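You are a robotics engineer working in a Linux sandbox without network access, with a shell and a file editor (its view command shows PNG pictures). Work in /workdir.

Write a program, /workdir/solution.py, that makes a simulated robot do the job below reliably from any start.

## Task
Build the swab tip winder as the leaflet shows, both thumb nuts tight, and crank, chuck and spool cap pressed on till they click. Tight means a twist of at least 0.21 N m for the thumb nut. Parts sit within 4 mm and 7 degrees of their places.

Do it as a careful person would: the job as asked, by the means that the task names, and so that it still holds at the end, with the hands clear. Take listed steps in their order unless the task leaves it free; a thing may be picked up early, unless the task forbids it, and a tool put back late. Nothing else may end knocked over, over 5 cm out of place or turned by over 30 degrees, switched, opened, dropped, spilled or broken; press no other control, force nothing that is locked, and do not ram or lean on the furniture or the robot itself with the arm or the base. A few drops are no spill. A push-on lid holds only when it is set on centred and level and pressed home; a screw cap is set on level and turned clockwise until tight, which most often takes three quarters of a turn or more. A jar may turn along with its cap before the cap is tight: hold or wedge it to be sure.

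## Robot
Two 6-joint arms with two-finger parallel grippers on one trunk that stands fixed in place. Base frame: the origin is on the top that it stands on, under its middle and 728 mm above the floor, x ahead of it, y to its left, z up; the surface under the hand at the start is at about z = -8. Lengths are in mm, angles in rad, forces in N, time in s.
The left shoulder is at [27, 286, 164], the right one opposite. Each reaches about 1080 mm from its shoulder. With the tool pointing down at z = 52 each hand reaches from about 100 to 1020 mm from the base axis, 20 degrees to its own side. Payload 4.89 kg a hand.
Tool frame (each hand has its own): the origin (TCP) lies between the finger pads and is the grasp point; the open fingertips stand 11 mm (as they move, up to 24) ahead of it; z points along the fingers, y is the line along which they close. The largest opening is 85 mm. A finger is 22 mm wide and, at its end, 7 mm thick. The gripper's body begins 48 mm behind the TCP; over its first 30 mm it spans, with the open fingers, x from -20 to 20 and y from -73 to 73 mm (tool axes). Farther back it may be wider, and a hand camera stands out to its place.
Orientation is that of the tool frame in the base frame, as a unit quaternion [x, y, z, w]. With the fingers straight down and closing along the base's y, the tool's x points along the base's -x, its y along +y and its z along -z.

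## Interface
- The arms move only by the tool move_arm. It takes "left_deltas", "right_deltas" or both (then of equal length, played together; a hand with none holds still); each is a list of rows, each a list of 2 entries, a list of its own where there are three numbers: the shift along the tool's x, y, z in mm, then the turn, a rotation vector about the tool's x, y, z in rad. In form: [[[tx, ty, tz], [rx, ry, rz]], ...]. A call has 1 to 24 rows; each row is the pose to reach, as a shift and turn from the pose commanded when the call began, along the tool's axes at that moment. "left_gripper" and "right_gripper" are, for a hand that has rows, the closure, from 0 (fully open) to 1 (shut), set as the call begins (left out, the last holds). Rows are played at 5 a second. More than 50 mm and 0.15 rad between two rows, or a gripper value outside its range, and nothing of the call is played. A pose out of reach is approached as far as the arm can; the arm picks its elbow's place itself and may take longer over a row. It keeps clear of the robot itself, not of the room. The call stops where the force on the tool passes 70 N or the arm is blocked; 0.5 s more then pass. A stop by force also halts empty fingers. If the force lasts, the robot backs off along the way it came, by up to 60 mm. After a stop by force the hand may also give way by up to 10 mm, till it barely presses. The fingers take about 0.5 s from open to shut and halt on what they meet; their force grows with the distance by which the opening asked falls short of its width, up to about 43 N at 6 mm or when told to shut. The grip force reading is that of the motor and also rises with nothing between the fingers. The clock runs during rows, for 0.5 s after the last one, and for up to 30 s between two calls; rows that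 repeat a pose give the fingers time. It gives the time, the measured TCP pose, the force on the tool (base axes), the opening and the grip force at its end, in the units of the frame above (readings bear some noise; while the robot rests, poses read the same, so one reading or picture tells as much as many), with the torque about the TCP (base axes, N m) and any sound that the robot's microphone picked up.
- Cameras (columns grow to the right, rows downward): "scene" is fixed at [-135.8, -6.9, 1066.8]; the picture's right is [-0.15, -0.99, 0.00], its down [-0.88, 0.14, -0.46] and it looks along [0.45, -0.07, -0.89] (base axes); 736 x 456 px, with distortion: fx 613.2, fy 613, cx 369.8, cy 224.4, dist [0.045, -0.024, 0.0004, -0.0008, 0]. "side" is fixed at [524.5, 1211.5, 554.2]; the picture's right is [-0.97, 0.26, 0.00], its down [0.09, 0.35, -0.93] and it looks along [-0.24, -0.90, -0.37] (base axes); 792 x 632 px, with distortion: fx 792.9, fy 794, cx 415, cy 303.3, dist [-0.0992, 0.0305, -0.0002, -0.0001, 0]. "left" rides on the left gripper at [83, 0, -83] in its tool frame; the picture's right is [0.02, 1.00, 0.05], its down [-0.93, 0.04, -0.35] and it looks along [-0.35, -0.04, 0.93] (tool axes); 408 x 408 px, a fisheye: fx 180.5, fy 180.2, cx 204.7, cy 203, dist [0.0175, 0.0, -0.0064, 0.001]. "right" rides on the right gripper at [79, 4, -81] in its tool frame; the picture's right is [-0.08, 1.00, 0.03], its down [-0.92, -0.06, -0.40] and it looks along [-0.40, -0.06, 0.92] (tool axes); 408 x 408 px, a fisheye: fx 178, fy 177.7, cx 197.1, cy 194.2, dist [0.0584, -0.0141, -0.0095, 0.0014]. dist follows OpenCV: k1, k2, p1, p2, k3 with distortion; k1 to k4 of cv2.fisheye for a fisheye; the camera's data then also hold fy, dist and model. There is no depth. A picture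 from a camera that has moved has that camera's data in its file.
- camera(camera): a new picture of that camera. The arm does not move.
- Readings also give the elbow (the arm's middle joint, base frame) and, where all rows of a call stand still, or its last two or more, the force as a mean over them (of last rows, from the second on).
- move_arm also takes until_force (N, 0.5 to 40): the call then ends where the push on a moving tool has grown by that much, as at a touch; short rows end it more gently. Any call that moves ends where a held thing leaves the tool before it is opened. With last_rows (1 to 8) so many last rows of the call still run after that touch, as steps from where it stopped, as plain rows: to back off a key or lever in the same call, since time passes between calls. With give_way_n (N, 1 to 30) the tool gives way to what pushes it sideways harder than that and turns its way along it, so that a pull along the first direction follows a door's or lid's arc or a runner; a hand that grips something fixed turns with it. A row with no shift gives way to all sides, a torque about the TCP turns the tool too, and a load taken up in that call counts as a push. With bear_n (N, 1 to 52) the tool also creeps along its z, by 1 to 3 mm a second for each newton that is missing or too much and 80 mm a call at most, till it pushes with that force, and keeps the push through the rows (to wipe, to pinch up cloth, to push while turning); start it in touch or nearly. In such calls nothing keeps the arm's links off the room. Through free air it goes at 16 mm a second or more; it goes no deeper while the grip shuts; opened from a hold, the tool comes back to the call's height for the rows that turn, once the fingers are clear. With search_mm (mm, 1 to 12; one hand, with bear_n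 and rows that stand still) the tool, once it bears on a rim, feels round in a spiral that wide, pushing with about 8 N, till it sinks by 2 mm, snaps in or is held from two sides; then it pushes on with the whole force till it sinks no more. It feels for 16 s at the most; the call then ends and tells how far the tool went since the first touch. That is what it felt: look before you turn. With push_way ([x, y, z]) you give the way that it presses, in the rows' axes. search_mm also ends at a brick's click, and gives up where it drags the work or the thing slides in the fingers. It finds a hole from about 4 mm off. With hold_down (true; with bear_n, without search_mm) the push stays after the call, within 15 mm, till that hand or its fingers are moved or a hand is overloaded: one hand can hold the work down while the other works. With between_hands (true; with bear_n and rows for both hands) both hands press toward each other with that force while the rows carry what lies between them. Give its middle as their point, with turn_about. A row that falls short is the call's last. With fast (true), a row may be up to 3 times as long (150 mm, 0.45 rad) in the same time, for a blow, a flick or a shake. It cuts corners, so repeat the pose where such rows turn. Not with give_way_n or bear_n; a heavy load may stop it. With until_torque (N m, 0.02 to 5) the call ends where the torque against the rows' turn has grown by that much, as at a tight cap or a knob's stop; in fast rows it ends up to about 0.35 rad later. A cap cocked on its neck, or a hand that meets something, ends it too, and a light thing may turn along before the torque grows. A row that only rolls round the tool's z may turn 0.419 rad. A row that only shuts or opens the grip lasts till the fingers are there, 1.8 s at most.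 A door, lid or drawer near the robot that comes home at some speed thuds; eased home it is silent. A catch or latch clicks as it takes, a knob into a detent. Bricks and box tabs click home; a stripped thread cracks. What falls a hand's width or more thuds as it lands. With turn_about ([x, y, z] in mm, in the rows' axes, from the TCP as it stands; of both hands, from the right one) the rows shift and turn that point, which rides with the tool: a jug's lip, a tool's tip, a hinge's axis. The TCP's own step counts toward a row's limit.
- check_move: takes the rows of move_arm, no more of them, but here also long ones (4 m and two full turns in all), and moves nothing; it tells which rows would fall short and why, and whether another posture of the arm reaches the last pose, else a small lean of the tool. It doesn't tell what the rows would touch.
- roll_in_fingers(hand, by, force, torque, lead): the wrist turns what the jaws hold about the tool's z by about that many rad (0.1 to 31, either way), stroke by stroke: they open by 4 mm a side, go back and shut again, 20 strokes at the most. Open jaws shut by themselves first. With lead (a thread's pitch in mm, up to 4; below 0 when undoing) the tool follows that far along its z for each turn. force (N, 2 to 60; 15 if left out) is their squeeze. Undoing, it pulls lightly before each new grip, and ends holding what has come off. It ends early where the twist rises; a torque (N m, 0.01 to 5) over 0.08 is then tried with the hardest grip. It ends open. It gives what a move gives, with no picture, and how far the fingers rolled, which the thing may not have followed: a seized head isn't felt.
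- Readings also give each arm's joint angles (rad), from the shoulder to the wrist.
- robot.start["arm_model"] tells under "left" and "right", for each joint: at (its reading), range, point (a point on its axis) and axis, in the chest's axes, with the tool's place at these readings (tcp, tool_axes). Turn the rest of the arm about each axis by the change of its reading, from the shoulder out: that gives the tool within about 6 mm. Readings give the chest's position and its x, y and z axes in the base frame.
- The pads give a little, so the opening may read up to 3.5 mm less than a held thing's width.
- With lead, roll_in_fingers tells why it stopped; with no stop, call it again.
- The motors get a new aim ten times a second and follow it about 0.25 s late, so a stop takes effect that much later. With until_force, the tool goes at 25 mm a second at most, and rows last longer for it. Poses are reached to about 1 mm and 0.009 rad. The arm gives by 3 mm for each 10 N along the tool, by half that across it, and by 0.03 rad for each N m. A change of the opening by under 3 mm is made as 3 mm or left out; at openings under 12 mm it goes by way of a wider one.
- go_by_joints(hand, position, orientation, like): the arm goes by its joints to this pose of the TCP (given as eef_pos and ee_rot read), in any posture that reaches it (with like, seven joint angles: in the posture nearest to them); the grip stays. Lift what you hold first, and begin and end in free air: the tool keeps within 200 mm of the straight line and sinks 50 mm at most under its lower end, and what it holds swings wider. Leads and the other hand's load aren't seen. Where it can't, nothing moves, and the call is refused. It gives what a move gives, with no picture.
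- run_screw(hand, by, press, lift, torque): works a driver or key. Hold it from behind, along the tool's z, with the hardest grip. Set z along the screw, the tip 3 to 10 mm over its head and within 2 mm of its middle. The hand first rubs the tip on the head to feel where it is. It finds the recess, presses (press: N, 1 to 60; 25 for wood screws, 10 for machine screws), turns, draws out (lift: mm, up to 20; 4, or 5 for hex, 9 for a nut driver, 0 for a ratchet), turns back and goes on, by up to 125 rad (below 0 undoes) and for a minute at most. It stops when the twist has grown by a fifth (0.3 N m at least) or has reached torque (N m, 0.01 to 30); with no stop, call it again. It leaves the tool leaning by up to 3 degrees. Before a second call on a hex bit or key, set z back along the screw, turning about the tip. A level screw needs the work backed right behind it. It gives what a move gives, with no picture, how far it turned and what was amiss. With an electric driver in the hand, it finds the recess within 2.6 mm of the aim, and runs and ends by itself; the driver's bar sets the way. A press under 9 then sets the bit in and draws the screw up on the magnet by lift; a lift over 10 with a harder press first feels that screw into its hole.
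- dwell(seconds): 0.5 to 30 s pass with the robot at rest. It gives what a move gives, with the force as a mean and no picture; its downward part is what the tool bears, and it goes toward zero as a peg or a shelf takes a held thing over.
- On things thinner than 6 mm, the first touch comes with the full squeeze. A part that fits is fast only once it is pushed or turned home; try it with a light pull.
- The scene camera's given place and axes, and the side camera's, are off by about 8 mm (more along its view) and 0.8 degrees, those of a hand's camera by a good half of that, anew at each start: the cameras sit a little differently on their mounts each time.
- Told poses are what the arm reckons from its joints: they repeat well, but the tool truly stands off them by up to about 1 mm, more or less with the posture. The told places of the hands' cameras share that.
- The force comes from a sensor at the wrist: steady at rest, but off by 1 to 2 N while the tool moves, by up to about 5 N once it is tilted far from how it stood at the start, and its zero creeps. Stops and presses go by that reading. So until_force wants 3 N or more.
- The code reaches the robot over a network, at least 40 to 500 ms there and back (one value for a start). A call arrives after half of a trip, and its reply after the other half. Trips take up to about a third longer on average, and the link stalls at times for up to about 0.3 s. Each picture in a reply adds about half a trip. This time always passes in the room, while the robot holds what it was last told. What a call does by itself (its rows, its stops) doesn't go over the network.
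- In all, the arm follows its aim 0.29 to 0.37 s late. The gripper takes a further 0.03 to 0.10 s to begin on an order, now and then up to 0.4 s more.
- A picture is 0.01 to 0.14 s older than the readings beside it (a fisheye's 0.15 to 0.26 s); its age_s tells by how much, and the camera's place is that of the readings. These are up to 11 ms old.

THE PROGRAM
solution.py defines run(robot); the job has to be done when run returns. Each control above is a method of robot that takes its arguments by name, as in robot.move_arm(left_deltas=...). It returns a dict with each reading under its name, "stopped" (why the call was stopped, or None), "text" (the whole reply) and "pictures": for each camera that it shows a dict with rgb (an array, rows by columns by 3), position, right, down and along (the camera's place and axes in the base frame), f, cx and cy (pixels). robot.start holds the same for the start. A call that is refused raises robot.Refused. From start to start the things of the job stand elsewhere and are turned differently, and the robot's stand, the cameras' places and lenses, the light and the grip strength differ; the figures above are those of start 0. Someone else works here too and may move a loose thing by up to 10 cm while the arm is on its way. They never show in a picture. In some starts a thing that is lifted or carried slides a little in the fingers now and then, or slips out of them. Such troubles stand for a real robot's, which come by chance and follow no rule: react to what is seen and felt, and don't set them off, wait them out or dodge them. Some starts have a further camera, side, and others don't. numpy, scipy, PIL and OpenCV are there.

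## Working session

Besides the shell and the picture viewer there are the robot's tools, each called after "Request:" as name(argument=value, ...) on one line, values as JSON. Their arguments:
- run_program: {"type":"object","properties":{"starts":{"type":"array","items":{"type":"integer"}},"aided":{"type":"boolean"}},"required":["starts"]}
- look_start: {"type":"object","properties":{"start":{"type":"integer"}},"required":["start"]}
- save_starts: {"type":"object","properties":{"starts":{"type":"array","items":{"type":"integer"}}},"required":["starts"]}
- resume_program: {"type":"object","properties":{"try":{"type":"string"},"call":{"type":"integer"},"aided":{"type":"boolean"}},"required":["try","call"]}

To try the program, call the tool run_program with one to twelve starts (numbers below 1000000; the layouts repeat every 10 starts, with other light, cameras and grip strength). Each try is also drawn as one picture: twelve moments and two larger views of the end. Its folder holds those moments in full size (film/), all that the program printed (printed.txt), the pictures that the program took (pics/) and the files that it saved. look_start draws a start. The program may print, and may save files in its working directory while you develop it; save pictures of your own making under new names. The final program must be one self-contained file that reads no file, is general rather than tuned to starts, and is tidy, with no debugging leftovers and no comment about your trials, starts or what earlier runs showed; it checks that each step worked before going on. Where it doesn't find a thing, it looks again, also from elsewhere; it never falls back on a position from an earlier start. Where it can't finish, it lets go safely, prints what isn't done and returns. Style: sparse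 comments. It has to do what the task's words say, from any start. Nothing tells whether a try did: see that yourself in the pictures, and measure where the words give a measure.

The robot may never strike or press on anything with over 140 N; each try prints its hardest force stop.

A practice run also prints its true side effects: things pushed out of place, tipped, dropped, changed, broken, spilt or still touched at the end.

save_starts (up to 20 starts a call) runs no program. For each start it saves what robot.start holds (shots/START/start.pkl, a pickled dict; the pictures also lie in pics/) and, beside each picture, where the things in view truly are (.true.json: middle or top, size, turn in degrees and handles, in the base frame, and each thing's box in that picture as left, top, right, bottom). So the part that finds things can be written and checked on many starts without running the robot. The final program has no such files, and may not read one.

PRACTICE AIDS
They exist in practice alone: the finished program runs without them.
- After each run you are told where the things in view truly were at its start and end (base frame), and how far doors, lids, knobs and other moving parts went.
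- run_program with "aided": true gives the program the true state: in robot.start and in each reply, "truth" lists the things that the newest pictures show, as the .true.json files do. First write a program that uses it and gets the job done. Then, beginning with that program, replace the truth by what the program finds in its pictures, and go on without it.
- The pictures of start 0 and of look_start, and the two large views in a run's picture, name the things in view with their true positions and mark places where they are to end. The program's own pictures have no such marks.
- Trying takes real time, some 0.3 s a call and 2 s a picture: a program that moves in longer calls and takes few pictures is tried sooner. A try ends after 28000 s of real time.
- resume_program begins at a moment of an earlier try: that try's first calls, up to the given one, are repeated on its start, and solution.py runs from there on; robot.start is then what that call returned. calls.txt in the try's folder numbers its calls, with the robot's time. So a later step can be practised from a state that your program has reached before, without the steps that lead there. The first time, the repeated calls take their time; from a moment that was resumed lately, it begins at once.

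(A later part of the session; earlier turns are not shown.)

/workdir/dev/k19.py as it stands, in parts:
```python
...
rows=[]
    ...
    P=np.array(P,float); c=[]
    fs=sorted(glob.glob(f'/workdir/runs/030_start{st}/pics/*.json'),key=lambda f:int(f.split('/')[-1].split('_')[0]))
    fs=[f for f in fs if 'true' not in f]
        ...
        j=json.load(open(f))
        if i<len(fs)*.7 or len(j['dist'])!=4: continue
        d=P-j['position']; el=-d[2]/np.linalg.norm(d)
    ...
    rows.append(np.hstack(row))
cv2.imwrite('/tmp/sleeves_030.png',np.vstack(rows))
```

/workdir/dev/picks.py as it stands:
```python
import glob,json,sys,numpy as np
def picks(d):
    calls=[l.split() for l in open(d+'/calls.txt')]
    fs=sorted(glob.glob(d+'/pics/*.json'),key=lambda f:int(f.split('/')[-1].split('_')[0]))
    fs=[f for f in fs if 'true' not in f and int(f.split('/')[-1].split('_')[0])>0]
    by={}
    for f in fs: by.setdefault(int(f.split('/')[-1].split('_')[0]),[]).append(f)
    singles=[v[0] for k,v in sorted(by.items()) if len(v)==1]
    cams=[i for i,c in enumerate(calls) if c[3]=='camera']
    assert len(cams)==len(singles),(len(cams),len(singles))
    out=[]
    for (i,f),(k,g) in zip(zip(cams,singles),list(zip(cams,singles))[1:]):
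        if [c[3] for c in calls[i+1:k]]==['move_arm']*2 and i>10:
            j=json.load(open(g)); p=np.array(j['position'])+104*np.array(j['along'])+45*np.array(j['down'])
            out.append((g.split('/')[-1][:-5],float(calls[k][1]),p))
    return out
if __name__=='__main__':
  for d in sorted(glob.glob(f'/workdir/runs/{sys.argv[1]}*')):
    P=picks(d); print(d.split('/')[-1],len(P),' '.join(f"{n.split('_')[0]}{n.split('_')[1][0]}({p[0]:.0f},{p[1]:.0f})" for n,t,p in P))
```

Request:
run_program(starts=[120,121,122,123,124,125,126,127,128,129])

```text
start 120: the program ran to its end; ended at 1577 s after 706 calls; force stops 0; side effects: none; picture: runs/032_start120/film.png
truly, at the start (base frame, mm): large red wheel middle [342.0, 198.0, 32.0], turned -13.0 degrees; yellow idler wheel middle [349.0, 20.0, 11.0], turned -39.0 degrees; small blue wheel middle [144.0, 310.0, 21.0], turned 9.0 degrees; spacer sleeve middle [424.0, 249.0, 14.0], turned 37.0 degrees; spacer sleeve middle [265.0, 440.0, 2.0], turned -149.0 degrees; bridge bar middle [328.0, 369.0, 17.0], turned 165.0 degrees; cotton spool middle [347.0, -175.0, 23.0], turned -160.0 degrees; guide post middle [255.0, -272.0, 41.0], turned 11.0 degrees; wetting cup middle [147.0, -168.0, 20.0], turned -99.0 degrees; thumb nut middle [216.0, -167.0, 10.0], turned 61.0 degrees; thumb nut middle [390.0, -82.0, 10.0], turned -112.0 degrees; hand crank middle [319.0, -334.0, 9.0], turned -125.0 degrees; brass chuck middle [132.0, -241.0, 12.0], turned -6.0 degrees; orange spool cap middle [140.0, -115.0, 10.0], turned 69.0 degrees; tip winder leaflet middle [492.0, -374.0, 124.0], turned -96.0 degrees; small orange t-shirt middle [592.0, 37.0, 23.0], its own corners (two of the hem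, then the upper outer ends) [[513.0, 39.0, -7.0], [586.0, 41.0, -7.0], [630.0, -67.0, -7.0], [546.0, 118.0, -7.0]], the middle of its top edge [673.0, 4.0, -3.0], 21% lying open
truly, at the end (base frame, mm): large red wheel middle [227.0, 95.0, 43.0], turned 133.0 degrees; yellow idler wheel middle [222.0, 47.0, 32.0], turned -4.0 degrees; small blue wheel middle [218.0, 14.0, 43.0], turned 136.0 degrees; spacer sleeve middle [233.0, 142.0, 35.0], turned 143.0 degrees; spacer sleeve middle [214.0, -28.0, 35.0], turned 7.0 degrees; bridge bar middle [223.0, 57.0, 48.0], turned -96.0 degrees; cotton spool middle [286.0, 94.0, 44.0], turned -81.0 degrees; guide post middle [277.0, 22.0, 48.0], turned 140.0 degrees; wetting cup middle [270.0, -35.0, 30.0], turned -165.0 degrees; thumb nut middle [214.0, -28.0, 57.0], turned 148.0 degrees; thumb nut middle [233.0, 142.0, 57.0], turned -149.0 degrees; hand crank middle [229.0, 109.0, 81.0], turned -98.0 degrees; brass chuck middle [218.0, 14.0, 76.0], turned -6.0 degrees; orange spool cap middle [286.0, 93.0, 73.0], turned -10.0 degrees

start 121: the program ran to its end; ended at 1811 s after 915 calls; force stops 0; side effects: none; picture: runs/032_start121/film.png
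truly, at the start (base frame, mm): large red wheel middle [49.0, 139.0, 11.0], turned 142.0 degrees; yellow idler wheel middle [199.0, 115.0, 12.0], turned -15.0 degrees; small blue wheel middle [133.0, 214.0, 36.0], turned 154.0 degrees; spacer sleeve middle [296.0, 239.0, 15.0], turned 20.0 degrees; spacer sleeve middle [189.0, 353.0, 3.0], turned 36.0 degrees; bridge bar middle [208.0, 295.0, 18.0], turned -172.0 degrees; cotton spool middle [409.0, -332.0, 24.0], turned -137.0 degrees; guide post middle [304.0, -333.0, 41.0], turned -98.0 degrees; wetting cup middle [216.0, -243.0, 21.0], turned -26.0 degrees; thumb nut middle [103.0, -277.0, 0.0], turned -109.0 degrees; thumb nut middle [278.0, -300.0, 11.0], turned -55.0 degrees; hand crank middle [281.0, -210.0, 13.0], turned 82.0 degrees; brass chuck middle [201.0, -301.0, 13.0], turned 139.0 degrees; orange spool cap middle [366.0, -152.0, 11.0], turned 164.0 degrees; tip winder leaflet middle [564.0, -319.0, 126.0], turned -79.0 degrees; small orange t-shirt middle [549.0, 49.0, 25.0], its own corners (two of the hem, then the upper outer ends) [[472.0, 30.0, -5.0], [541.0, 51.0, -6.0], [612.0, -41.0, -6.0], [483.0, 115.0, -6.0]], the middle of its top edge [635.0, 39.0, -2.0], 21% lying open
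truly, at the end (base frame, mm): large red wheel middle [183.0, 9.0, 43.0], turned -74.0 degrees; yellow idler wheel middle [190.0, -38.0, 32.0], turned 144.0 degrees; spacer sleeve middle [176.0, 55.0, 35.0], turned 25.0 degrees; bridge bar middle [188.0, -29.0, 48.0], turned -81.0 degrees; cotton spool middle [239.0, 22.0, 45.0], turned -111.0 degrees; guide post middle [250.0, -47.0, 49.0], turned 179.0 degrees; wetting cup middle [256.0, -104.0, 31.0], turned -22.0 degrees; thumb nut middle [176.0, 55.0, 58.0], turned 176.0 degrees; thumb nut middle [202.0, -111.0, 58.0], turned 178.0 degrees; hand crank middle [181.0, 23.0, 81.0], turned -83.0 degrees; brass chuck middle [195.0, -70.0, 76.0], turned 132.0 degrees; orange spool cap middle [239.0, 22.0, 73.0], turned 48.0 degrees; tip winder leaflet middle [564.0, -319.0, 126.0], turned -79.0 degrees

start 122: the program ran to its end; ended at 1827 s after 814 calls; force stops 0; side effects: none; picture: runs/032_start122/film.png
truly, at the start (base frame, mm): large red wheel middle [113.0, 85.0, 19.0], turned 133.0 degrees; yellow idler wheel middle [299.0, 144.0, 9.0], turned -27.0 degrees; small blue wheel middle [188.0, 205.0, 30.0], turned 20.0 degrees; spacer sleeve middle [212.0, 331.0, 1.0], turned 170.0 degrees; spacer sleeve middle [101.0, 227.0, 12.0], turned 19.0 degrees; bridge bar middle [226.0, 269.0, 16.0], turned -165.0 degrees; cotton spool middle [445.0, -192.0, 21.0], turned 99.0 degrees; guide post middle [377.0, -342.0, 38.0], turned -76.0 degrees; wetting cup middle [229.0, -240.0, 18.0], turned -108.0 degrees; thumb nut middle [313.0, -311.0, 8.0], turned 125.0 degrees; thumb nut middle [456.0, -293.0, 8.0], turned 170.0 degrees; hand crank middle [293.0, -200.0, 10.0], turned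 25.0 degrees; brass chuck middle [209.0, -339.0, -1.0], turned -47.0 degrees; orange spool cap middle [273.0, -399.0, 9.0], turned 75.0 degrees; small orange t-shirt middle [587.0, 59.0, 22.0], its own corners (two of the hem, then the upper outer ends) [[511.0, 33.0, -8.0], [579.0, 60.0, -8.0], [658.0, -26.0, -9.0], [515.0, 119.0, -9.0]], the middle of its top edge [674.0, 56.0, -5.0], 21% lying open; tip winder leaflet middle [657.0, -334.0, 123.0], turned -74.0 degrees
truly, at the end (base frame, mm): large red wheel middle [227.0, -14.0, 40.0], turned 10.0 degrees; yellow idler wheel middle [238.0, -60.0, 29.0], turned -168.0 degrees; small blue wheel middle [245.0, -91.0, 40.0], turned -47.0 degrees; spacer sleeve middle [255.0, -132.0, 32.0], turned -87.0 degrees; spacer sleeve middle [216.0, 30.0, 32.0], turned 83.0 degrees; bridge bar middle [235.0, -51.0, 45.0], turned -77.0 degrees; cotton spool middle [281.0, 3.0, 42.0], turned -143.0 degrees; guide post middle [297.0, -65.0, 46.0], turned -158.0 degrees; wetting cup middle [309.0, -120.0, 28.0], turned 82.0 degrees; thumb nut middle [216.0, 31.0, 55.0], turned -3.0 degrees; thumb nut middle [255.0, -132.0, 55.0], turned -90.0 degrees; hand crank middle [225.0, 0.0, 77.0], turned -81.0 degrees; brass chuck middle [245.0, -91.0, 72.0], turned -40.0 degrees; orange spool cap middle [281.0, 3.0, 70.0], turned -44.0 degrees; shelf tray leaflet middle [569.0, 111.0, 963.0], turned -76.0 degrees; tip winder leaflet middle [657.0, -334.0, 123.0], turned -74.0 degrees

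start 123: the program ran to its end; ended at 1614 s after 729 calls; force stops 0; side effects: none; picture: runs/032_start123/film.png
truly, at the start (base frame, mm): large red wheel middle [226.0, 159.0, 33.0], turned -35.0 degrees; yellow idler wheel middle [278.0, 18.0, 11.0], turned -179.0 degrees; small blue wheel middle [1.0, 127.0, 22.0], turned 14.0 degrees; spacer sleeve middle [124.0, 297.0, 3.0], turned 126.0 degrees; spacer sleeve middle [167.0, 307.0, 3.0], turned -127.0 degrees; bridge bar middle [149.0, 245.0, 18.0], turned -164.0 degrees; cotton spool middle [397.0, -228.0, 24.0], turned 165.0 degrees; guide post middle [308.0, -383.0, 42.0], turned -87.0 degrees; wetting cup middle [116.0, -302.0, 10.0], turned 53.0 degrees; thumb nut middle [196.0, -277.0, 11.0], turned -86.0 degrees; thumb nut middle [364.0, -369.0, 11.0], turned 61.0 degrees; hand crank middle [253.0, -297.0, 13.0], turned 110.0 degrees; brass chuck middle [176.0, -372.0, 12.0], turned -163.0 degrees; orange spool cap middle [184.0, -434.0, 11.0], turned -31.0 degrees; small orange t-shirt middle [513.0, 28.0, 24.0], its own corners (two of the hem, then the upper outer ends) [[438.0, 2.0, -6.0], [505.0, 29.0, -6.0], [585.0, -56.0, -7.0], [441.0, 87.0, -7.0]], the middle of its top edge [600.0, 26.0, -3.0], 21% lying open; cream assembly board middle [229.0, -77.0, 5.0], turned -75.0 degrees
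truly, at the end (base frame, mm): large red wheel middle [153.0, -47.0, 44.0], turned 129.0 degrees; yellow idler wheel middle [163.0, -94.0, 33.0], turned -105.0 degrees; spacer sleeve middle [182.0, -167.0, 35.0], turned -143.0 degrees; bridge bar middle [161.0, -84.0, 49.0], turned -76.0 degrees; cotton spool middle [208.0, -28.0, 45.0], turned 171.0 degrees; guide post middle [225.0, -99.0, 49.0], turned -76.0 degrees; wetting cup middle [236.0, -154.0, 31.0], turned -45.0 degrees; thumb nut middle [141.0, -1.0, 58.0], turned 19.0 degrees; thumb nut middle [182.0, -168.0, 58.0], turned 11.0 degrees; hand crank middle [149.0, -33.0, 82.0], turned -77.0 degrees; brass chuck middle [172.0, -126.0, 76.0], turned 0.0 degrees; orange spool cap middle [208.0, -29.0, 74.0], turned 70.0 degrees; tip winder leaflet middle [589.0, -353.0, 125.0], turned -73.0 degrees

start 124: the program ran to its end; ended at 1515 s after 714 calls; force stops 0; side effects: none; picture: runs/032_start124/film.png
truly, at the start (base frame, mm): large red wheel middle [259.0, 233.0, 36.0], turned -167.0 degrees; yellow idler wheel middle [404.0, 225.0, 11.0], turned 64.0 degrees; small blue wheel middle [174.0, 245.0, 21.0], turned -118.0 degrees; spacer sleeve middle [366.0, 422.0, 3.0], turned -160.0 degrees; spacer sleeve middle [329.0, 447.0, 3.0], turned 17.0 degrees; bridge bar middle [366.0, 360.0, 18.0], turned -7.0 degrees; cotton spool middle [307.0, -374.0, 12.0], turned -9.0 degrees; guide post middle [237.0, -274.0, 41.0], turned 14.0 degrees; wetting cup middle [193.0, -112.0, 21.0], turned 27.0 degrees; thumb nut middle [91.0, -171.0, -1.0], turned -104.0 degrees; thumb nut middle [330.0, -306.0, 10.0], turned 173.0 degrees; hand crank middle [241.0, -210.0, 14.0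], turned -136.0 degrees; brass chuck middle [101.0, -100.0, 1.0], turned -45.0 degrees; orange spool cap middle [366.0, -177.0, 11.0], turned 76.0 degrees; tip winder leaflet middle [487.0, -380.0, 125.0], turned -100.0 degrees; small orange t-shirt middle [602.0, 3.0, 24.0], its own corners (two of the hem, then the upper outer ends) [[523.0, 13.0, -6.0], [596.0, 7.0, -6.0], [630.0, -104.0, -7.0], [564.0, 88.0, -7.0]], the middle of its top edge [679.0, -37.0, -3.0], 21% lying open
truly, at the end (base frame, mm): large red wheel middle [243.0, 95.0, 43.0], turned -145.0 degrees; yellow idler wheel middle [234.0, 48.0, 32.0], turned -143.0 degrees; small blue wheel middle [227.0, 15.0, 43.0], turned -144.0 degrees; spacer sleeve middle [253.0, 141.0, 35.0], turned -172.0 degrees; spacer sleeve middle [219.0, -27.0, 35.0], turned -133.0 degrees; bridge bar middle [236.0, 58.0, 48.0], turned -102.0 degrees; cotton spool middle [302.0, 87.0, 45.0], turned -70.0 degrees; guide post middle [288.0, 17.0, 49.0], turned 4.0 degrees; wetting cup middle [273.0, -38.0, 30.0], turned -164.0 degrees; thumb nut middle [253.0, 141.0, 58.0], turned -42.0 degrees; thumb nut middle [219.0, -27.0, 58.0], turned 114.0 degrees; hand crank middle [248.0, 108.0, 81.0], turned -107.0 degrees; brass chuck middle [227.0, 15.0, 76.0], turned -53.0 degrees; orange spool cap middle [301.0, 88.0, 74.0], turned -166.0 degrees

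start 125: the program ran to its end; ended at 1938 s after 997 calls; force stops 0; side effects: none; picture: runs/032_start125/film.png
truly, at the start (base frame, mm): large red wheel middle [175.0, 103.0, 32.0], turned 156.0 degrees; yellow idler wheel middle [350.0, -41.0, 9.0], turned 74.0 degrees; small blue wheel middle [75.0, 60.0, 19.0], turned 92.0 degrees; spacer sleeve middle [242.0, 344.0, 0.0], turned -16.0 degrees; spacer sleeve middle [78.0, 212.0, 0.0], turned -39.0 degrees; bridge bar middle [225.0, 259.0, 15.0], turned -166.0 degrees; cotton spool middle [427.0, -232.0, 21.0], turned 170.0 degrees; guide post middle [347.0, -360.0, 38.0], turned -79.0 degrees; wetting cup middle [184.0, -335.0, 7.0], turned -24.0 degrees; thumb nut middle [284.0, -330.0, 8.0], turned 105.0 degrees; thumb nut middle [136.0, -232.0, -3.0], turned 163.0 degrees; hand crank middle [197.0, -434.0, -1.0], turned -34.0 degrees; brass chuck middle [272.0, -282.0, 10.0], turned -167.0 degrees; orange spool cap middle [414.0, -141.0, 8.0], turned 45.0 degrees; small orange t-shirt middle [577.0, 29.0, 22.0], its own corners (two of the hem, then the upper outer ends) [[500.0, 7.0, -8.0], [569.0, 31.0, -8.0], [644.0, -59.0, -9.0], [508.0, 93.0, -9.0]], the middle of its top edge [664.0, 22.0, -5.0], 21% lying open; tip winder leaflet middle [631.0, -397.0, 123.0], turned -80.0 degrees
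truly, at the end (base frame, mm): large red wheel middle [215.0, -26.0, 40.0], turned -45.0 degrees; yellow idler wheel middle [224.0, -72.0, 29.0], turned -147.0 degrees; small blue wheel middle [230.0, -103.0, 40.0], turned -65.0 degrees; spacer sleeve middle [205.0, 20.0, 32.0], turned 62.0 degrees; bridge bar middle [222.0, -63.0, 45.0], turned -79.0 degrees; cotton spool middle [269.0, -10.0, 41.0], turned -74.0 degrees; guide post middle [283.0, -79.0, 45.0], turned 108.0 degrees; wetting cup middle [291.0, -134.0, 27.0], turned -19.0 degrees; thumb nut middle [238.0, -144.0, 54.0], turned 61.0 degrees; thumb nut middle [206.0, 20.0, 54.0], turned 105.0 degrees; hand crank middle [213.0, -12.0, 77.0], turned -84.0 degrees; brass chuck middle [230.0, -103.0, 72.0], turned 109.0 degrees; orange spool cap middle [269.0, -10.0, 70.0], turned -3.0 degrees; shelf tray leaflet middle [562.0, 82.0, 963.0], turned -79.0 degrees; tip winder leaflet middle [631.0, -397.0, 123.0], turned -80.0 degrees

start 126: the program ran to its end; ended at 1743 s after 801 calls; force stops 0; side effects: none; picture: runs/032_start126/film.png
truly, at the start (base frame, mm): large red wheel middle [73.0, 102.0, 11.0], turned 100.0 degrees; yellow idler wheel middle [254.0, 136.0, 11.0], turned 3.0 degrees; small blue wheel middle [118.0, 163.0, 33.0], turned -31.0 degrees; spacer sleeve middle [209.0, 194.0, 14.0], turned 34.0 degrees; spacer sleeve middle [232.0, 338.0, 2.0], turned -45.0 degrees; bridge bar middle [236.0, 281.0, 18.0], turned -179.0 degrees; cotton spool middle [374.0, -174.0, 24.0], turned -166.0 degrees; guide post middle [336.0, -382.0, 42.0], turned -81.0 degrees; wetting cup middle [191.0, -318.0, 21.0], turned -148.0 degrees; thumb nut middle [269.0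, -267.0, 10.0], turned 67.0 degrees; thumb nut middle [262.0, -204.0, 10.0], turned -26.0 degrees; hand crank middle [260.0, -435.0, 13.0], turned -85.0 degrees; brass chuck middle [146.0, -247.0, 0.0], turned -19.0 degrees; orange spool cap middle [222.0, -437.0, 11.0], turned -154.0 degrees; tip winder leaflet middle [607.0, -343.0, 124.0], turned -86.0 degrees; small orange t-shirt middle [578.0, 18.0, 23.0], its own corners (two of the hem, then the upper outer ends) [[501.0, -1.0, -7.0], [570.0, 19.0, -7.0], [641.0, -73.0, -8.0], [512.0, 84.0, -8.0]], the middle of its top edge [664.0, 7.0, -4.0], 21% lying open
truly, at the end (base frame, mm): large red wheel middle [209.0, -21.0, 44.0], turned -66.0 degrees; yellow idler wheel middle [217.0, -70.0, 33.0], turned 94.0 degrees; small blue wheel middle [222.0, -104.0, 44.0], turned 99.0 degrees; spacer sleeve middle [202.0, 28.0, 36.0], turned 28.0 degrees; spacer sleeve middle [229.0, -148.0, 36.0], turned -35.0 degrees; bridge bar middle [214.0, -59.0, 50.0], turned -81.0 degrees; cotton spool middle [268.0, -7.0, 46.0], turned -141.0 degrees; guide post middle [279.0, -80.0, 50.0], turned -12.0 degrees; wetting cup middle [287.0, -138.0, 31.0], turned -19.0 degrees; thumb nut middle [229.0, -148.0, 60.0], turned -37.0 degrees; thumb nut middle [201.0, 28.0, 60.0], turned -107.0 degrees; hand crank middle [207.0, -6.0, 84.0], turned -81.0 degrees; brass chuck middle [222.0, -104.0, 79.0], turned -24.0 degrees; orange spool cap middle [268.0, -7.0, 76.0], turned 51.0 degrees; tip winder leaflet middle [607.0, -343.0, 124.0], turned -86.0 degrees

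start 127: the program ran to its end; ended at 1714 s after 805 calls; force stops 0; side effects: none; picture: runs/032_start127/film.png
truly, at the start (base frame, mm): large red wheel middle [130.0, 141.0, 35.0], turned 102.0 degrees; yellow idler wheel middle [264.0, 160.0, 10.0], turned 11.0 degrees; small blue wheel middle [110.0, 216.0, 35.0], turned 47.0 degrees; spacer sleeve middle [272.0, 223.0, 13.0], turned 4.0 degrees; spacer sleeve middle [155.0, 220.0, 13.0], turned -66.0 degrees; bridge bar middle [183.0, 307.0, 17.0], turned -162.0 degrees; cotton spool middle [252.0, -428.0, 19.0], turned -162.0 degrees; guide post middle [323.0, -314.0, 38.0], turned -117.0 degrees; wetting cup middle [125.0, -276.0, 8.0], turned -113.0 degrees; thumb nut middle [221.0, -355.0, 9.0], turned 163.0 degrees; thumb nut middle [426.0, -248.0, 9.0], turned -137.0 degrees; hand crank middle [387.0, -315.0, 12.0], turned 148.0 degrees; brass chuck middle [247.0, -247.0, 11.0], turned -170.0 degrees; orange spool cap middle [97.0, -188.0, -2.0], turned 153.0 degrees; small orange t-shirt middle [538.0, 63.0, 23.0], its own corners (two of the hem, then the upper outer ends) [[462.0, 41.0, -8.0], [530.0, 65.0, -8.0], [605.0, -24.0, -8.0], [469.0, 126.0, -8.0]], the middle of its top edge [625.0, 57.0, -4.0], 21% lying open; tip winder leaflet middle [599.0, -334.0, 124.0], turned -75.0 degrees
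truly, at the end (base frame, mm): large red wheel middle [173.0, 7.0, 43.0], turned 178.0 degrees; yellow idler wheel middle [182.0, -41.0, 32.0], turned -51.0 degrees; small blue wheel middle [189.0, -74.0, 43.0], turned -132.0 degrees; spacer sleeve middle [198.0, -116.0, 35.0], turned -75.0 degrees; spacer sleeve middle [163.0, 54.0, 35.0], turned 156.0 degrees; bridge bar middle [181.0, -31.0, 48.0], turned -78.0 degrees; cotton spool middle [230.0, 24.0, 44.0], turned -38.0 degrees; guide post middle [244.0, -47.0, 49.0], turned 150.0 degrees; wetting cup middle [254.0, -105.0, 30.0], turned -30.0 degrees; thumb nut middle [198.0, -117.0, 58.0], turned -130.0 degrees; thumb nut middle [163.0, 55.0, 58.0], turned -36.0 degrees; hand crank middle [170.0, 22.0, 82.0], turned -80.0 degrees; brass chuck middle [189.0, -74.0, 76.0], turned -60.0 degrees; orange spool cap middle [230.0, 24.0, 74.0], turned 109.0 degrees; tip winder leaflet middle [599.0, -334.0, 124.0], turned -75.0 degrees

start 128: the program ran to its end; ended at 1654 s after 818 calls; force stops 0; side effects: none; picture: runs/032_start128/film.png
truly, at the start (base frame, mm): large red wheel middle [94.0, 125.0, 27.0], turned -76.0 degrees; yellow idler wheel middle [238.0, 140.0, 16.0], turned -139.0 degrees; small blue wheel middle [104.0, 198.0, 38.0], turned 104.0 degrees; spacer sleeve middle [174.0, 336.0, 7.0], turned -162.0 degrees; spacer sleeve middle [105.0, 298.0, 19.0], turned -9.0 degrees; bridge bar middle [221.0, 282.0, 23.0], turned -160.0 degrees; cotton spool middle [396.0, -191.0, 28.0], turned 111.0 degrees; guide post middle [312.0, -374.0, 47.0], turned 8.0 degrees; wetting cup middle [135.0, -271.0, 14.0], turned 158.0 degrees; thumb nut middle [154.0, -332.0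, 5.0], turned -104.0 degrees; thumb nut middle [452.0, -398.0, 15.0], turned -18.0 degrees; hand crank middle [365.0, -473.0, 5.0], turned -130.0 degrees; brass chuck middle [262.0, -377.0, 17.0], turned 176.0 degrees; orange spool cap middle [314.0, -318.0, 15.0], turned 25.0 degrees; tip winder leaflet middle [600.0, -386.0, 129.0], turned -83.0 degrees; small orange t-shirt middle [560.0, 19.0, 28.0], its own corners (two of the hem, then the upper outer ends) [[482.0, 1.0, -2.0], [553.0, 21.0, -3.0], [622.0, -72.0, -3.0], [495.0, 86.0, -3.0]], the middle of its top edge [646.0, 7.0, 1.0], 21% lying open
truly, at the end (base frame, mm): large red wheel middle [190.0, -14.0, 49.0], turned -42.0 degrees; yellow idler wheel middle [197.0, -63.0, 37.0], turned 94.0 degrees; small blue wheel middle [201.0, -97.0, 49.0], turned 51.0 degrees; spacer sleeve middle [207.0, -141.0, 40.0], turned -153.0 degrees; spacer sleeve middle [184.0, 34.0, 40.0], turned -2.0 degrees; bridge bar middle [194.0, -53.0, 54.0], turned -83.0 degrees; cotton spool middle [249.0, -1.0, 50.0], turned -101.0 degrees; guide post middle [259.0, -74.0, 54.0], turned 46.0 degrees; wetting cup middle [265.0, -132.0, 35.0], turned 77.0 degrees; thumb nut middle [184.0, 35.0, 64.0], turned 34.0 degrees; thumb nut middle [207.0, -140.0, 64.0], turned 9.0 degrees; hand crank middle [188.0, 1.0, 88.0], turned -82.0 degrees; brass chuck middle [201.0, -97.0, 82.0], turned 156.0 degrees; orange spool cap middle [249.0, -1.0, 80.0], turned 108.0 degrees; tip winder leaflet middle [600.0, -386.0, 129.0], turned -83.0 degrees

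start 129: the program ran to its end; ended at 1767 s after 810 calls; force stops 0; side effects: none; picture: runs/032_start129/film.png
truly, at the start (base frame, mm): large red wheel middle [161.0, 121.0, 37.0], turned 82.0 degrees; yellow idler wheel middle [124.0, 26.0, 10.0], turned 15.0 degrees; small blue wheel middle [138.0, 196.0, 37.0], turned -176.0 degrees; spacer sleeve middle [166.0, 345.0, 1.0], turned 6.0 degrees; spacer sleeve middle [249.0, 335.0, 15.0], turned 146.0 degrees; bridge bar middle [205.0, 282.0, 19.0], turned -161.0 degrees; cotton spool middle [459.0, -207.0, 25.0], turned -68.0 degrees; guide post middle [365.0, -354.0, 43.0], turned -76.0 degrees; wetting cup middle [281.0, -352.0, 22.0], turned -84.0 degrees; thumb nut middle [164.0, -312.0, 0.0], turned -47.0 degrees; thumb nut middle [427.0, -384.0, 12.0], turned -135.0 degrees; hand crank middle [478.0, -346.0, 14.0], turned -109.0 degrees; brass chuck middle [228.0, -357.0, 13.0], turned -175.0 degrees; orange spool cap middle [226.0, -424.0, 0.0], turned -17.0 degrees; small orange t-shirt middle [572.0, 60.0, 25.0], its own corners (two of the hem, then the upper outer ends) [[497.0, 34.0, -5.0], [565.0, 61.0, -6.0], [644.0, -25.0, -6.0], [501.0, 120.0, -6.0]], the middle of its top edge [660.0, 57.0, -2.0], 21% lying open; tip winder leaflet middle [649.0, -358.0, 126.0], turned -74.0 degrees
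truly, at the end (base frame, mm): large red wheel middle [209.0, -12.0, 45.0], turned -4.0 degrees; yellow idler wheel middle [220.0, -59.0, 34.0], turned 119.0 degrees; small blue wheel middle [228.0, -92.0, 45.0], turned 122.0 degrees; spacer sleeve middle [238.0, -135.0, 37.0], turned 152.0 degrees; spacer sleeve middle [197.0, 36.0, 37.0], turned 173.0 degrees; bridge bar middle [217.0, -50.0, 50.0], turned -77.0 degrees; cotton spool middle [265.0, 6.0, 47.0], turned 170.0 degrees; guide post middle [282.0, -65.0, 51.0], turned 148.0 degrees; wetting cup middle [294.0, -122.0, 32.0], turned 161.0 degrees; thumb nut middle [198.0, 35.0, 60.0], turned -77.0 degrees; thumb nut middle [238.0, -135.0, 60.0], turned -56.0 degrees; hand crank middle [205.0, 3.0, 84.0], turned -77.0 degrees; brass chuck middle [228.0, -92.0, 79.0], turned -86.0 degrees; orange spool cap middle [265.0, 6.0, 76.0], turned 131.0 degrees; tip winder leaflet middle [649.0, -358.0, 126.0], turned -74.0 degrees
```

```bash
cd /workdir/dev && export OMP_NUM_THREADS=1 OPENBLAS_NUM_THREADS=1; for s in 120 121 122 123 124 125 126 127 128 129; do d=../runs/032_start$s; echo "$s printed $(wc -c < $d/printed.txt) B, rolls $(grep -c roll_in $d/calls.txt)"; done; python picks.py 032; sed -i 's/030_start/032_start/; s/for st,P in .*/for st,P in ((121,(199,-95,35)),(123,(175,-140,35)),(123,(141,-1,35)),(125,(238,-144,32))):/; s/sleeves_030/sleeves_032/' k19.py; python k19.py
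```

```text
120 printed 0 B, rolls 4
121 printed 0 B, rolls 5
122 printed 0 B, rolls 6
123 printed 0 B, rolls 6
124 printed 0 B, rolls 6
125 printed 0 B, rolls 6
126 printed 0 B, rolls 5
127 printed 0 B, rolls 6
128 printed 0 B, rolls 6
129 printed 0 B, rolls 6
032_start120 17 153r(145,314) 198l(363,16) 231l(347,212) 263l(328,189) 297l(423,234) 339r(268,447) 383r(323,373) 423l(403,-89) 459l(205,-157) 497l(162,-170) 529l(242,-278) 572l(345,-190) 613l(155,-257) 634l(371,49) 678l(310,-318) 701l(356,61) 737l(127,-124)
032_start121 20 151r(122,225) 193l(195,100) 287l(20,144) 330r(303,254) 370r(176,346) 403r(196,287) 438r(215,276) 478l(89,-277) 519l(275,-315) 560l(202,-244) 601l(318,-326) 636r(414,-318) 689l(191,-293) 738l(342,-41) 768r(298,179) 796r(319,144) 842l(257,-181) 878r(280,180) 906l(333,143) 940r(374,-140)
032_start122 19 150r(180,206) 195r(194,201) 236l(303,137) 277l(112,93) 319r(109,226) 354r(208,338) 387r(219,271) 429l(306,-316) 469r(464,-292) 494r(249,-127) 546l(307,-271) 584r(379,-335) 618r(452,-192) 673r(204,-317) 694r(410,-119) 739r(285,-239) 781r(273,-282) 800r(420,-119) 842l(274,-392)
032_start123 18 154l(-2,117) 191r(287,19) 229r(233,155) 269r(125,300) 303r(166,314) 337r(142,244) 375l(204,-286) 414r(371,-366) 456l(110,-303) 494l(298,-383) 528r(400,-228) 572l(193,-374) 609r(331,-143) 630r(333,-150) 675r(292,-304) 696r(348,-150) 738l(186,-429) 763r(334,-150)
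032_start124 17 149r(172,252) 200l(406,222) 239r(266,231) 284l(367,419) 317l(332,445) 355l(369,362) 388l(88,-172) 422l(333,-303) 459l(191,-115) 493l(237,-277) 525l(309,-371) 569l(118,-113) 591l(399,117) 641l(237,-229) 673r(388,157) 699l(410,127) 741r(373,-177)
032_start125 23 159r(87,69) 191r(354,-53) 227l(164,103) 269r(67,217) 309r(230,348) 357r(214,264) 408l(242,190) 450l(131,-221) 498l(286,-318) 536l(175,-328) 579r(347,-372) 622l(376,-141) 649l(324,80) 721r(347,0) 747l(338,108) 787r(440,-231) 838l(279,-293) 868r(311,136) 896r(340,121) 939r(216,-428) 973r(348,156) 997l(343,118) 1031r(422,-151)
032_start126 19 155r(125,158) 199l(258,128) 257r(71,111) 288r(357,-22) 332r(210,202) 369r(235,346) 400r(229,285) 440l(270,-201) 482l(275,-274) 514l(196,-326) 559r(338,-375) 589r(382,-177) 636l(135,-235) 664r(365,-20) 710l(277,-438) 742r(340,-48) 761r(382,-15) 805l(232,-439) 829r(367,-11)
032_start127 19 156r(109,220) 196l(278,154) 240r(127,143) 278r(161,222) 320r(269,225) 355r(179,308) 396r(420,-248) 419l(357,-121) 454l(209,-364) 487l(119,-290) 529r(325,-309) 582r(260,-441) 630l(244,-264) 668l(348,-122) 694r(345,-107) 736r(363,-325) 767l(329,-155) 793r(334,-99) 834l(85,-195)
032_start128 20 149r(101,206) 191l(237,134) 256l(72,116) 301r(111,300) 336r(180,341) 371r(216,288) 424l(150,-336) 453l(347,-10) 488r(452,-406) 507r(342,-15) 548l(135,-278) 588r(316,-367) 622r(404,-194) 670l(265,-379) 700r(336,-29) 719r(341,-16) 758r(345,-485) 788r(323,21) 807r(359,-12) 852l(321,-320)
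032_start129 18 153r(143,198) 204r(120,22) 250r(154,120) 291r(254,330) 346r(169,342) 378r(377,-98) 411r(200,277) 448l(162,-324) 488r(431,-381) 530l(269,-351) 570r(371,-356) 608r(458,-204) 655l(220,-365) 693l(377,-150) 723r(391,-118) 767l(443,-322) 795r(362,-56) 839l(217,-433)
```

View /tmp/sleeves_032.png

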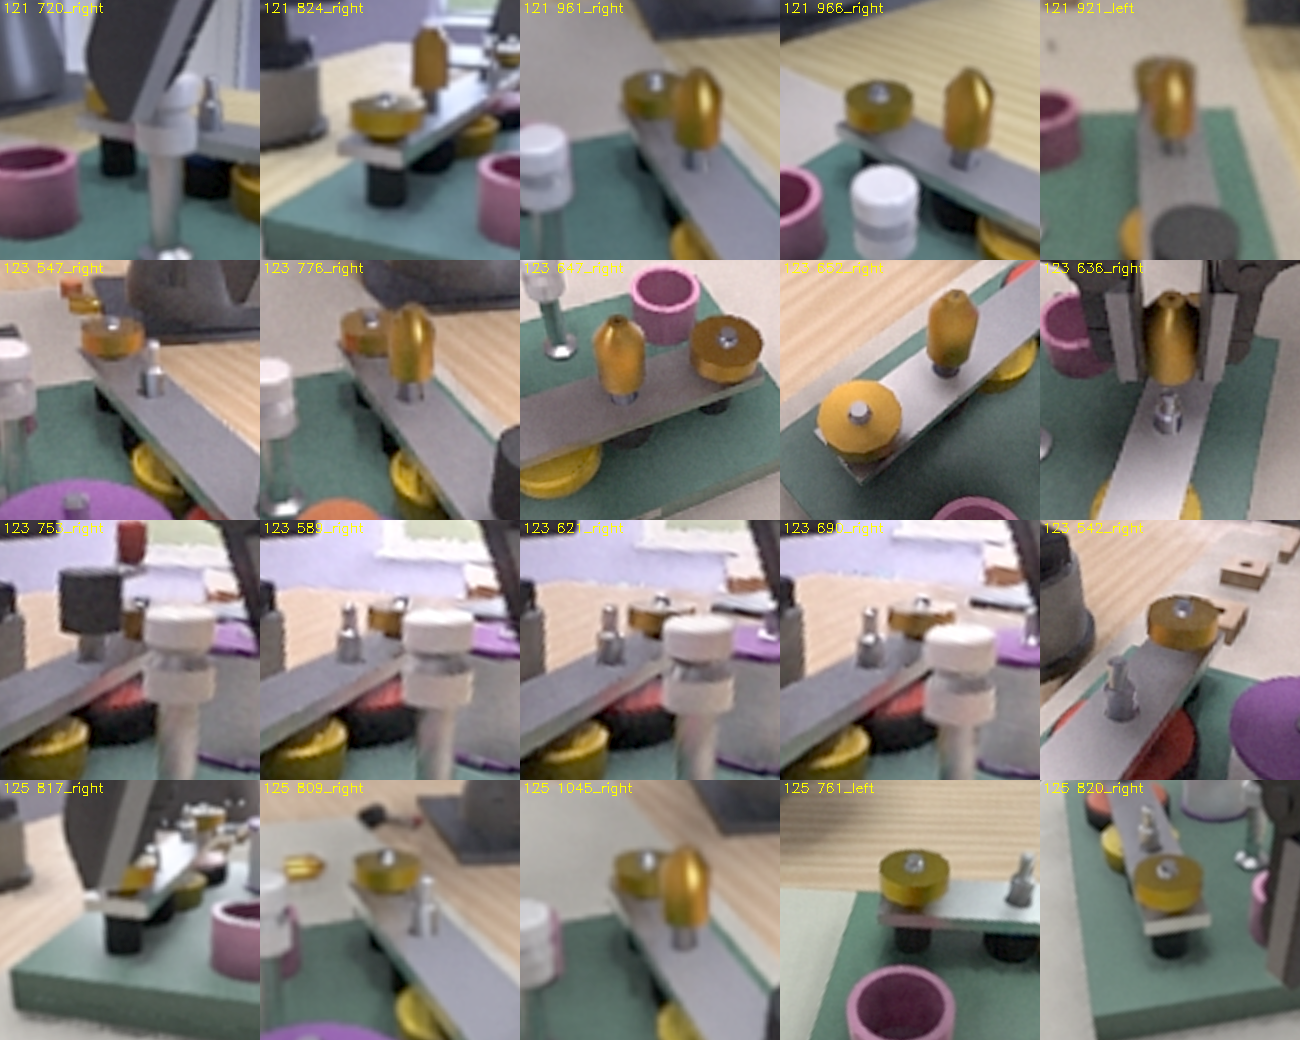

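```bash
cd /workdir/dev && export OMP_NUM_THREADS=1 OPENBLAS_NUM_THREADS=1 && sed 's/for st,P in .*/for st,P in ((123,(141,-1,35)),):/; s/if i<len(fs)\*.7 or/if not 340<int(f.split("\/")[-1].split("_")[0])<535 or/; s/sleeves_032/sleeve_123/' k19.py > k19b.py && python k19b.py && cat > k27.py <<'E'
import glob,sys,numpy as np,cv2
n=185; rows=[]
for st,a,b in ((120,231,263),(121,403,438),(121,689,738),(122,150,195),(122,469,494),(122,739,781),(125,357,408),(125,579,622),(125,649,721)):
    fs=sorted(glob.glob(f'/workdir/runs/032_start{st}/pics/*.png'),key=lambda f:int(f.split('/')[-1].split('_')[0]))
    fs=[f for f in fs if a<=int(f.split('/')[-1].split('_')[0])<=b]
    print(st,a,[f.split('/')[-1].split('_')[0] for f in fs])
    fs=fs if len(fs)<=10 else fs[:4]+fs[-6:]; ims=[]
    for f in fs:
        i=cv2.resize(cv2.imread(f)[::-1,::-1][54:-54,54:-54],(n,n),interpolation=cv2.INTER_AREA).copy(); cv2.putText(i,f'{st} '+f.split('/')[-1][:-4],(2,12),0,.42,(0,255,255)); ims.append(i)
    while len(ims)<10: ims.append(np.zeros((n,n,3),np.uint8))
    rows.append(np.hstack(ims))
cv2.imwrite('/tmp/repeats_032.png',np.vstack(rows))
E
python k27.py
```

```text
120 231 ['231', '239', '242', '245', '248', '251', '257', '260', '263']
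121 403 ['403', '414', '417', '420', '425', '429', '432', '435', '438']
121 689 ['689', '696', '699', '702', '711', '714', '717', '720', '725', '735', '738']
122 150 ['150', '162', '165', '169', '175', '180', '186', '192', '195']
122 469 ['469', '473', '485', '488', '491', '494']
122 739 ['739', '747', '750', '753', '756', '759', '764', '767', '772', '778', '781']
125 357 ['357', '369', '372', '375', '380', '386', '391', '394', '400', '405', '408']
125 579 ['579', '586', '589', '592', '595', '598', '601', '604', '609', '619', '622']
125 649 ['649', '655', '658', '661', '664', '667', '670', '673', '678', '681', '684', '687', '690', '695', '699', '704', '709', '718', '721']
```

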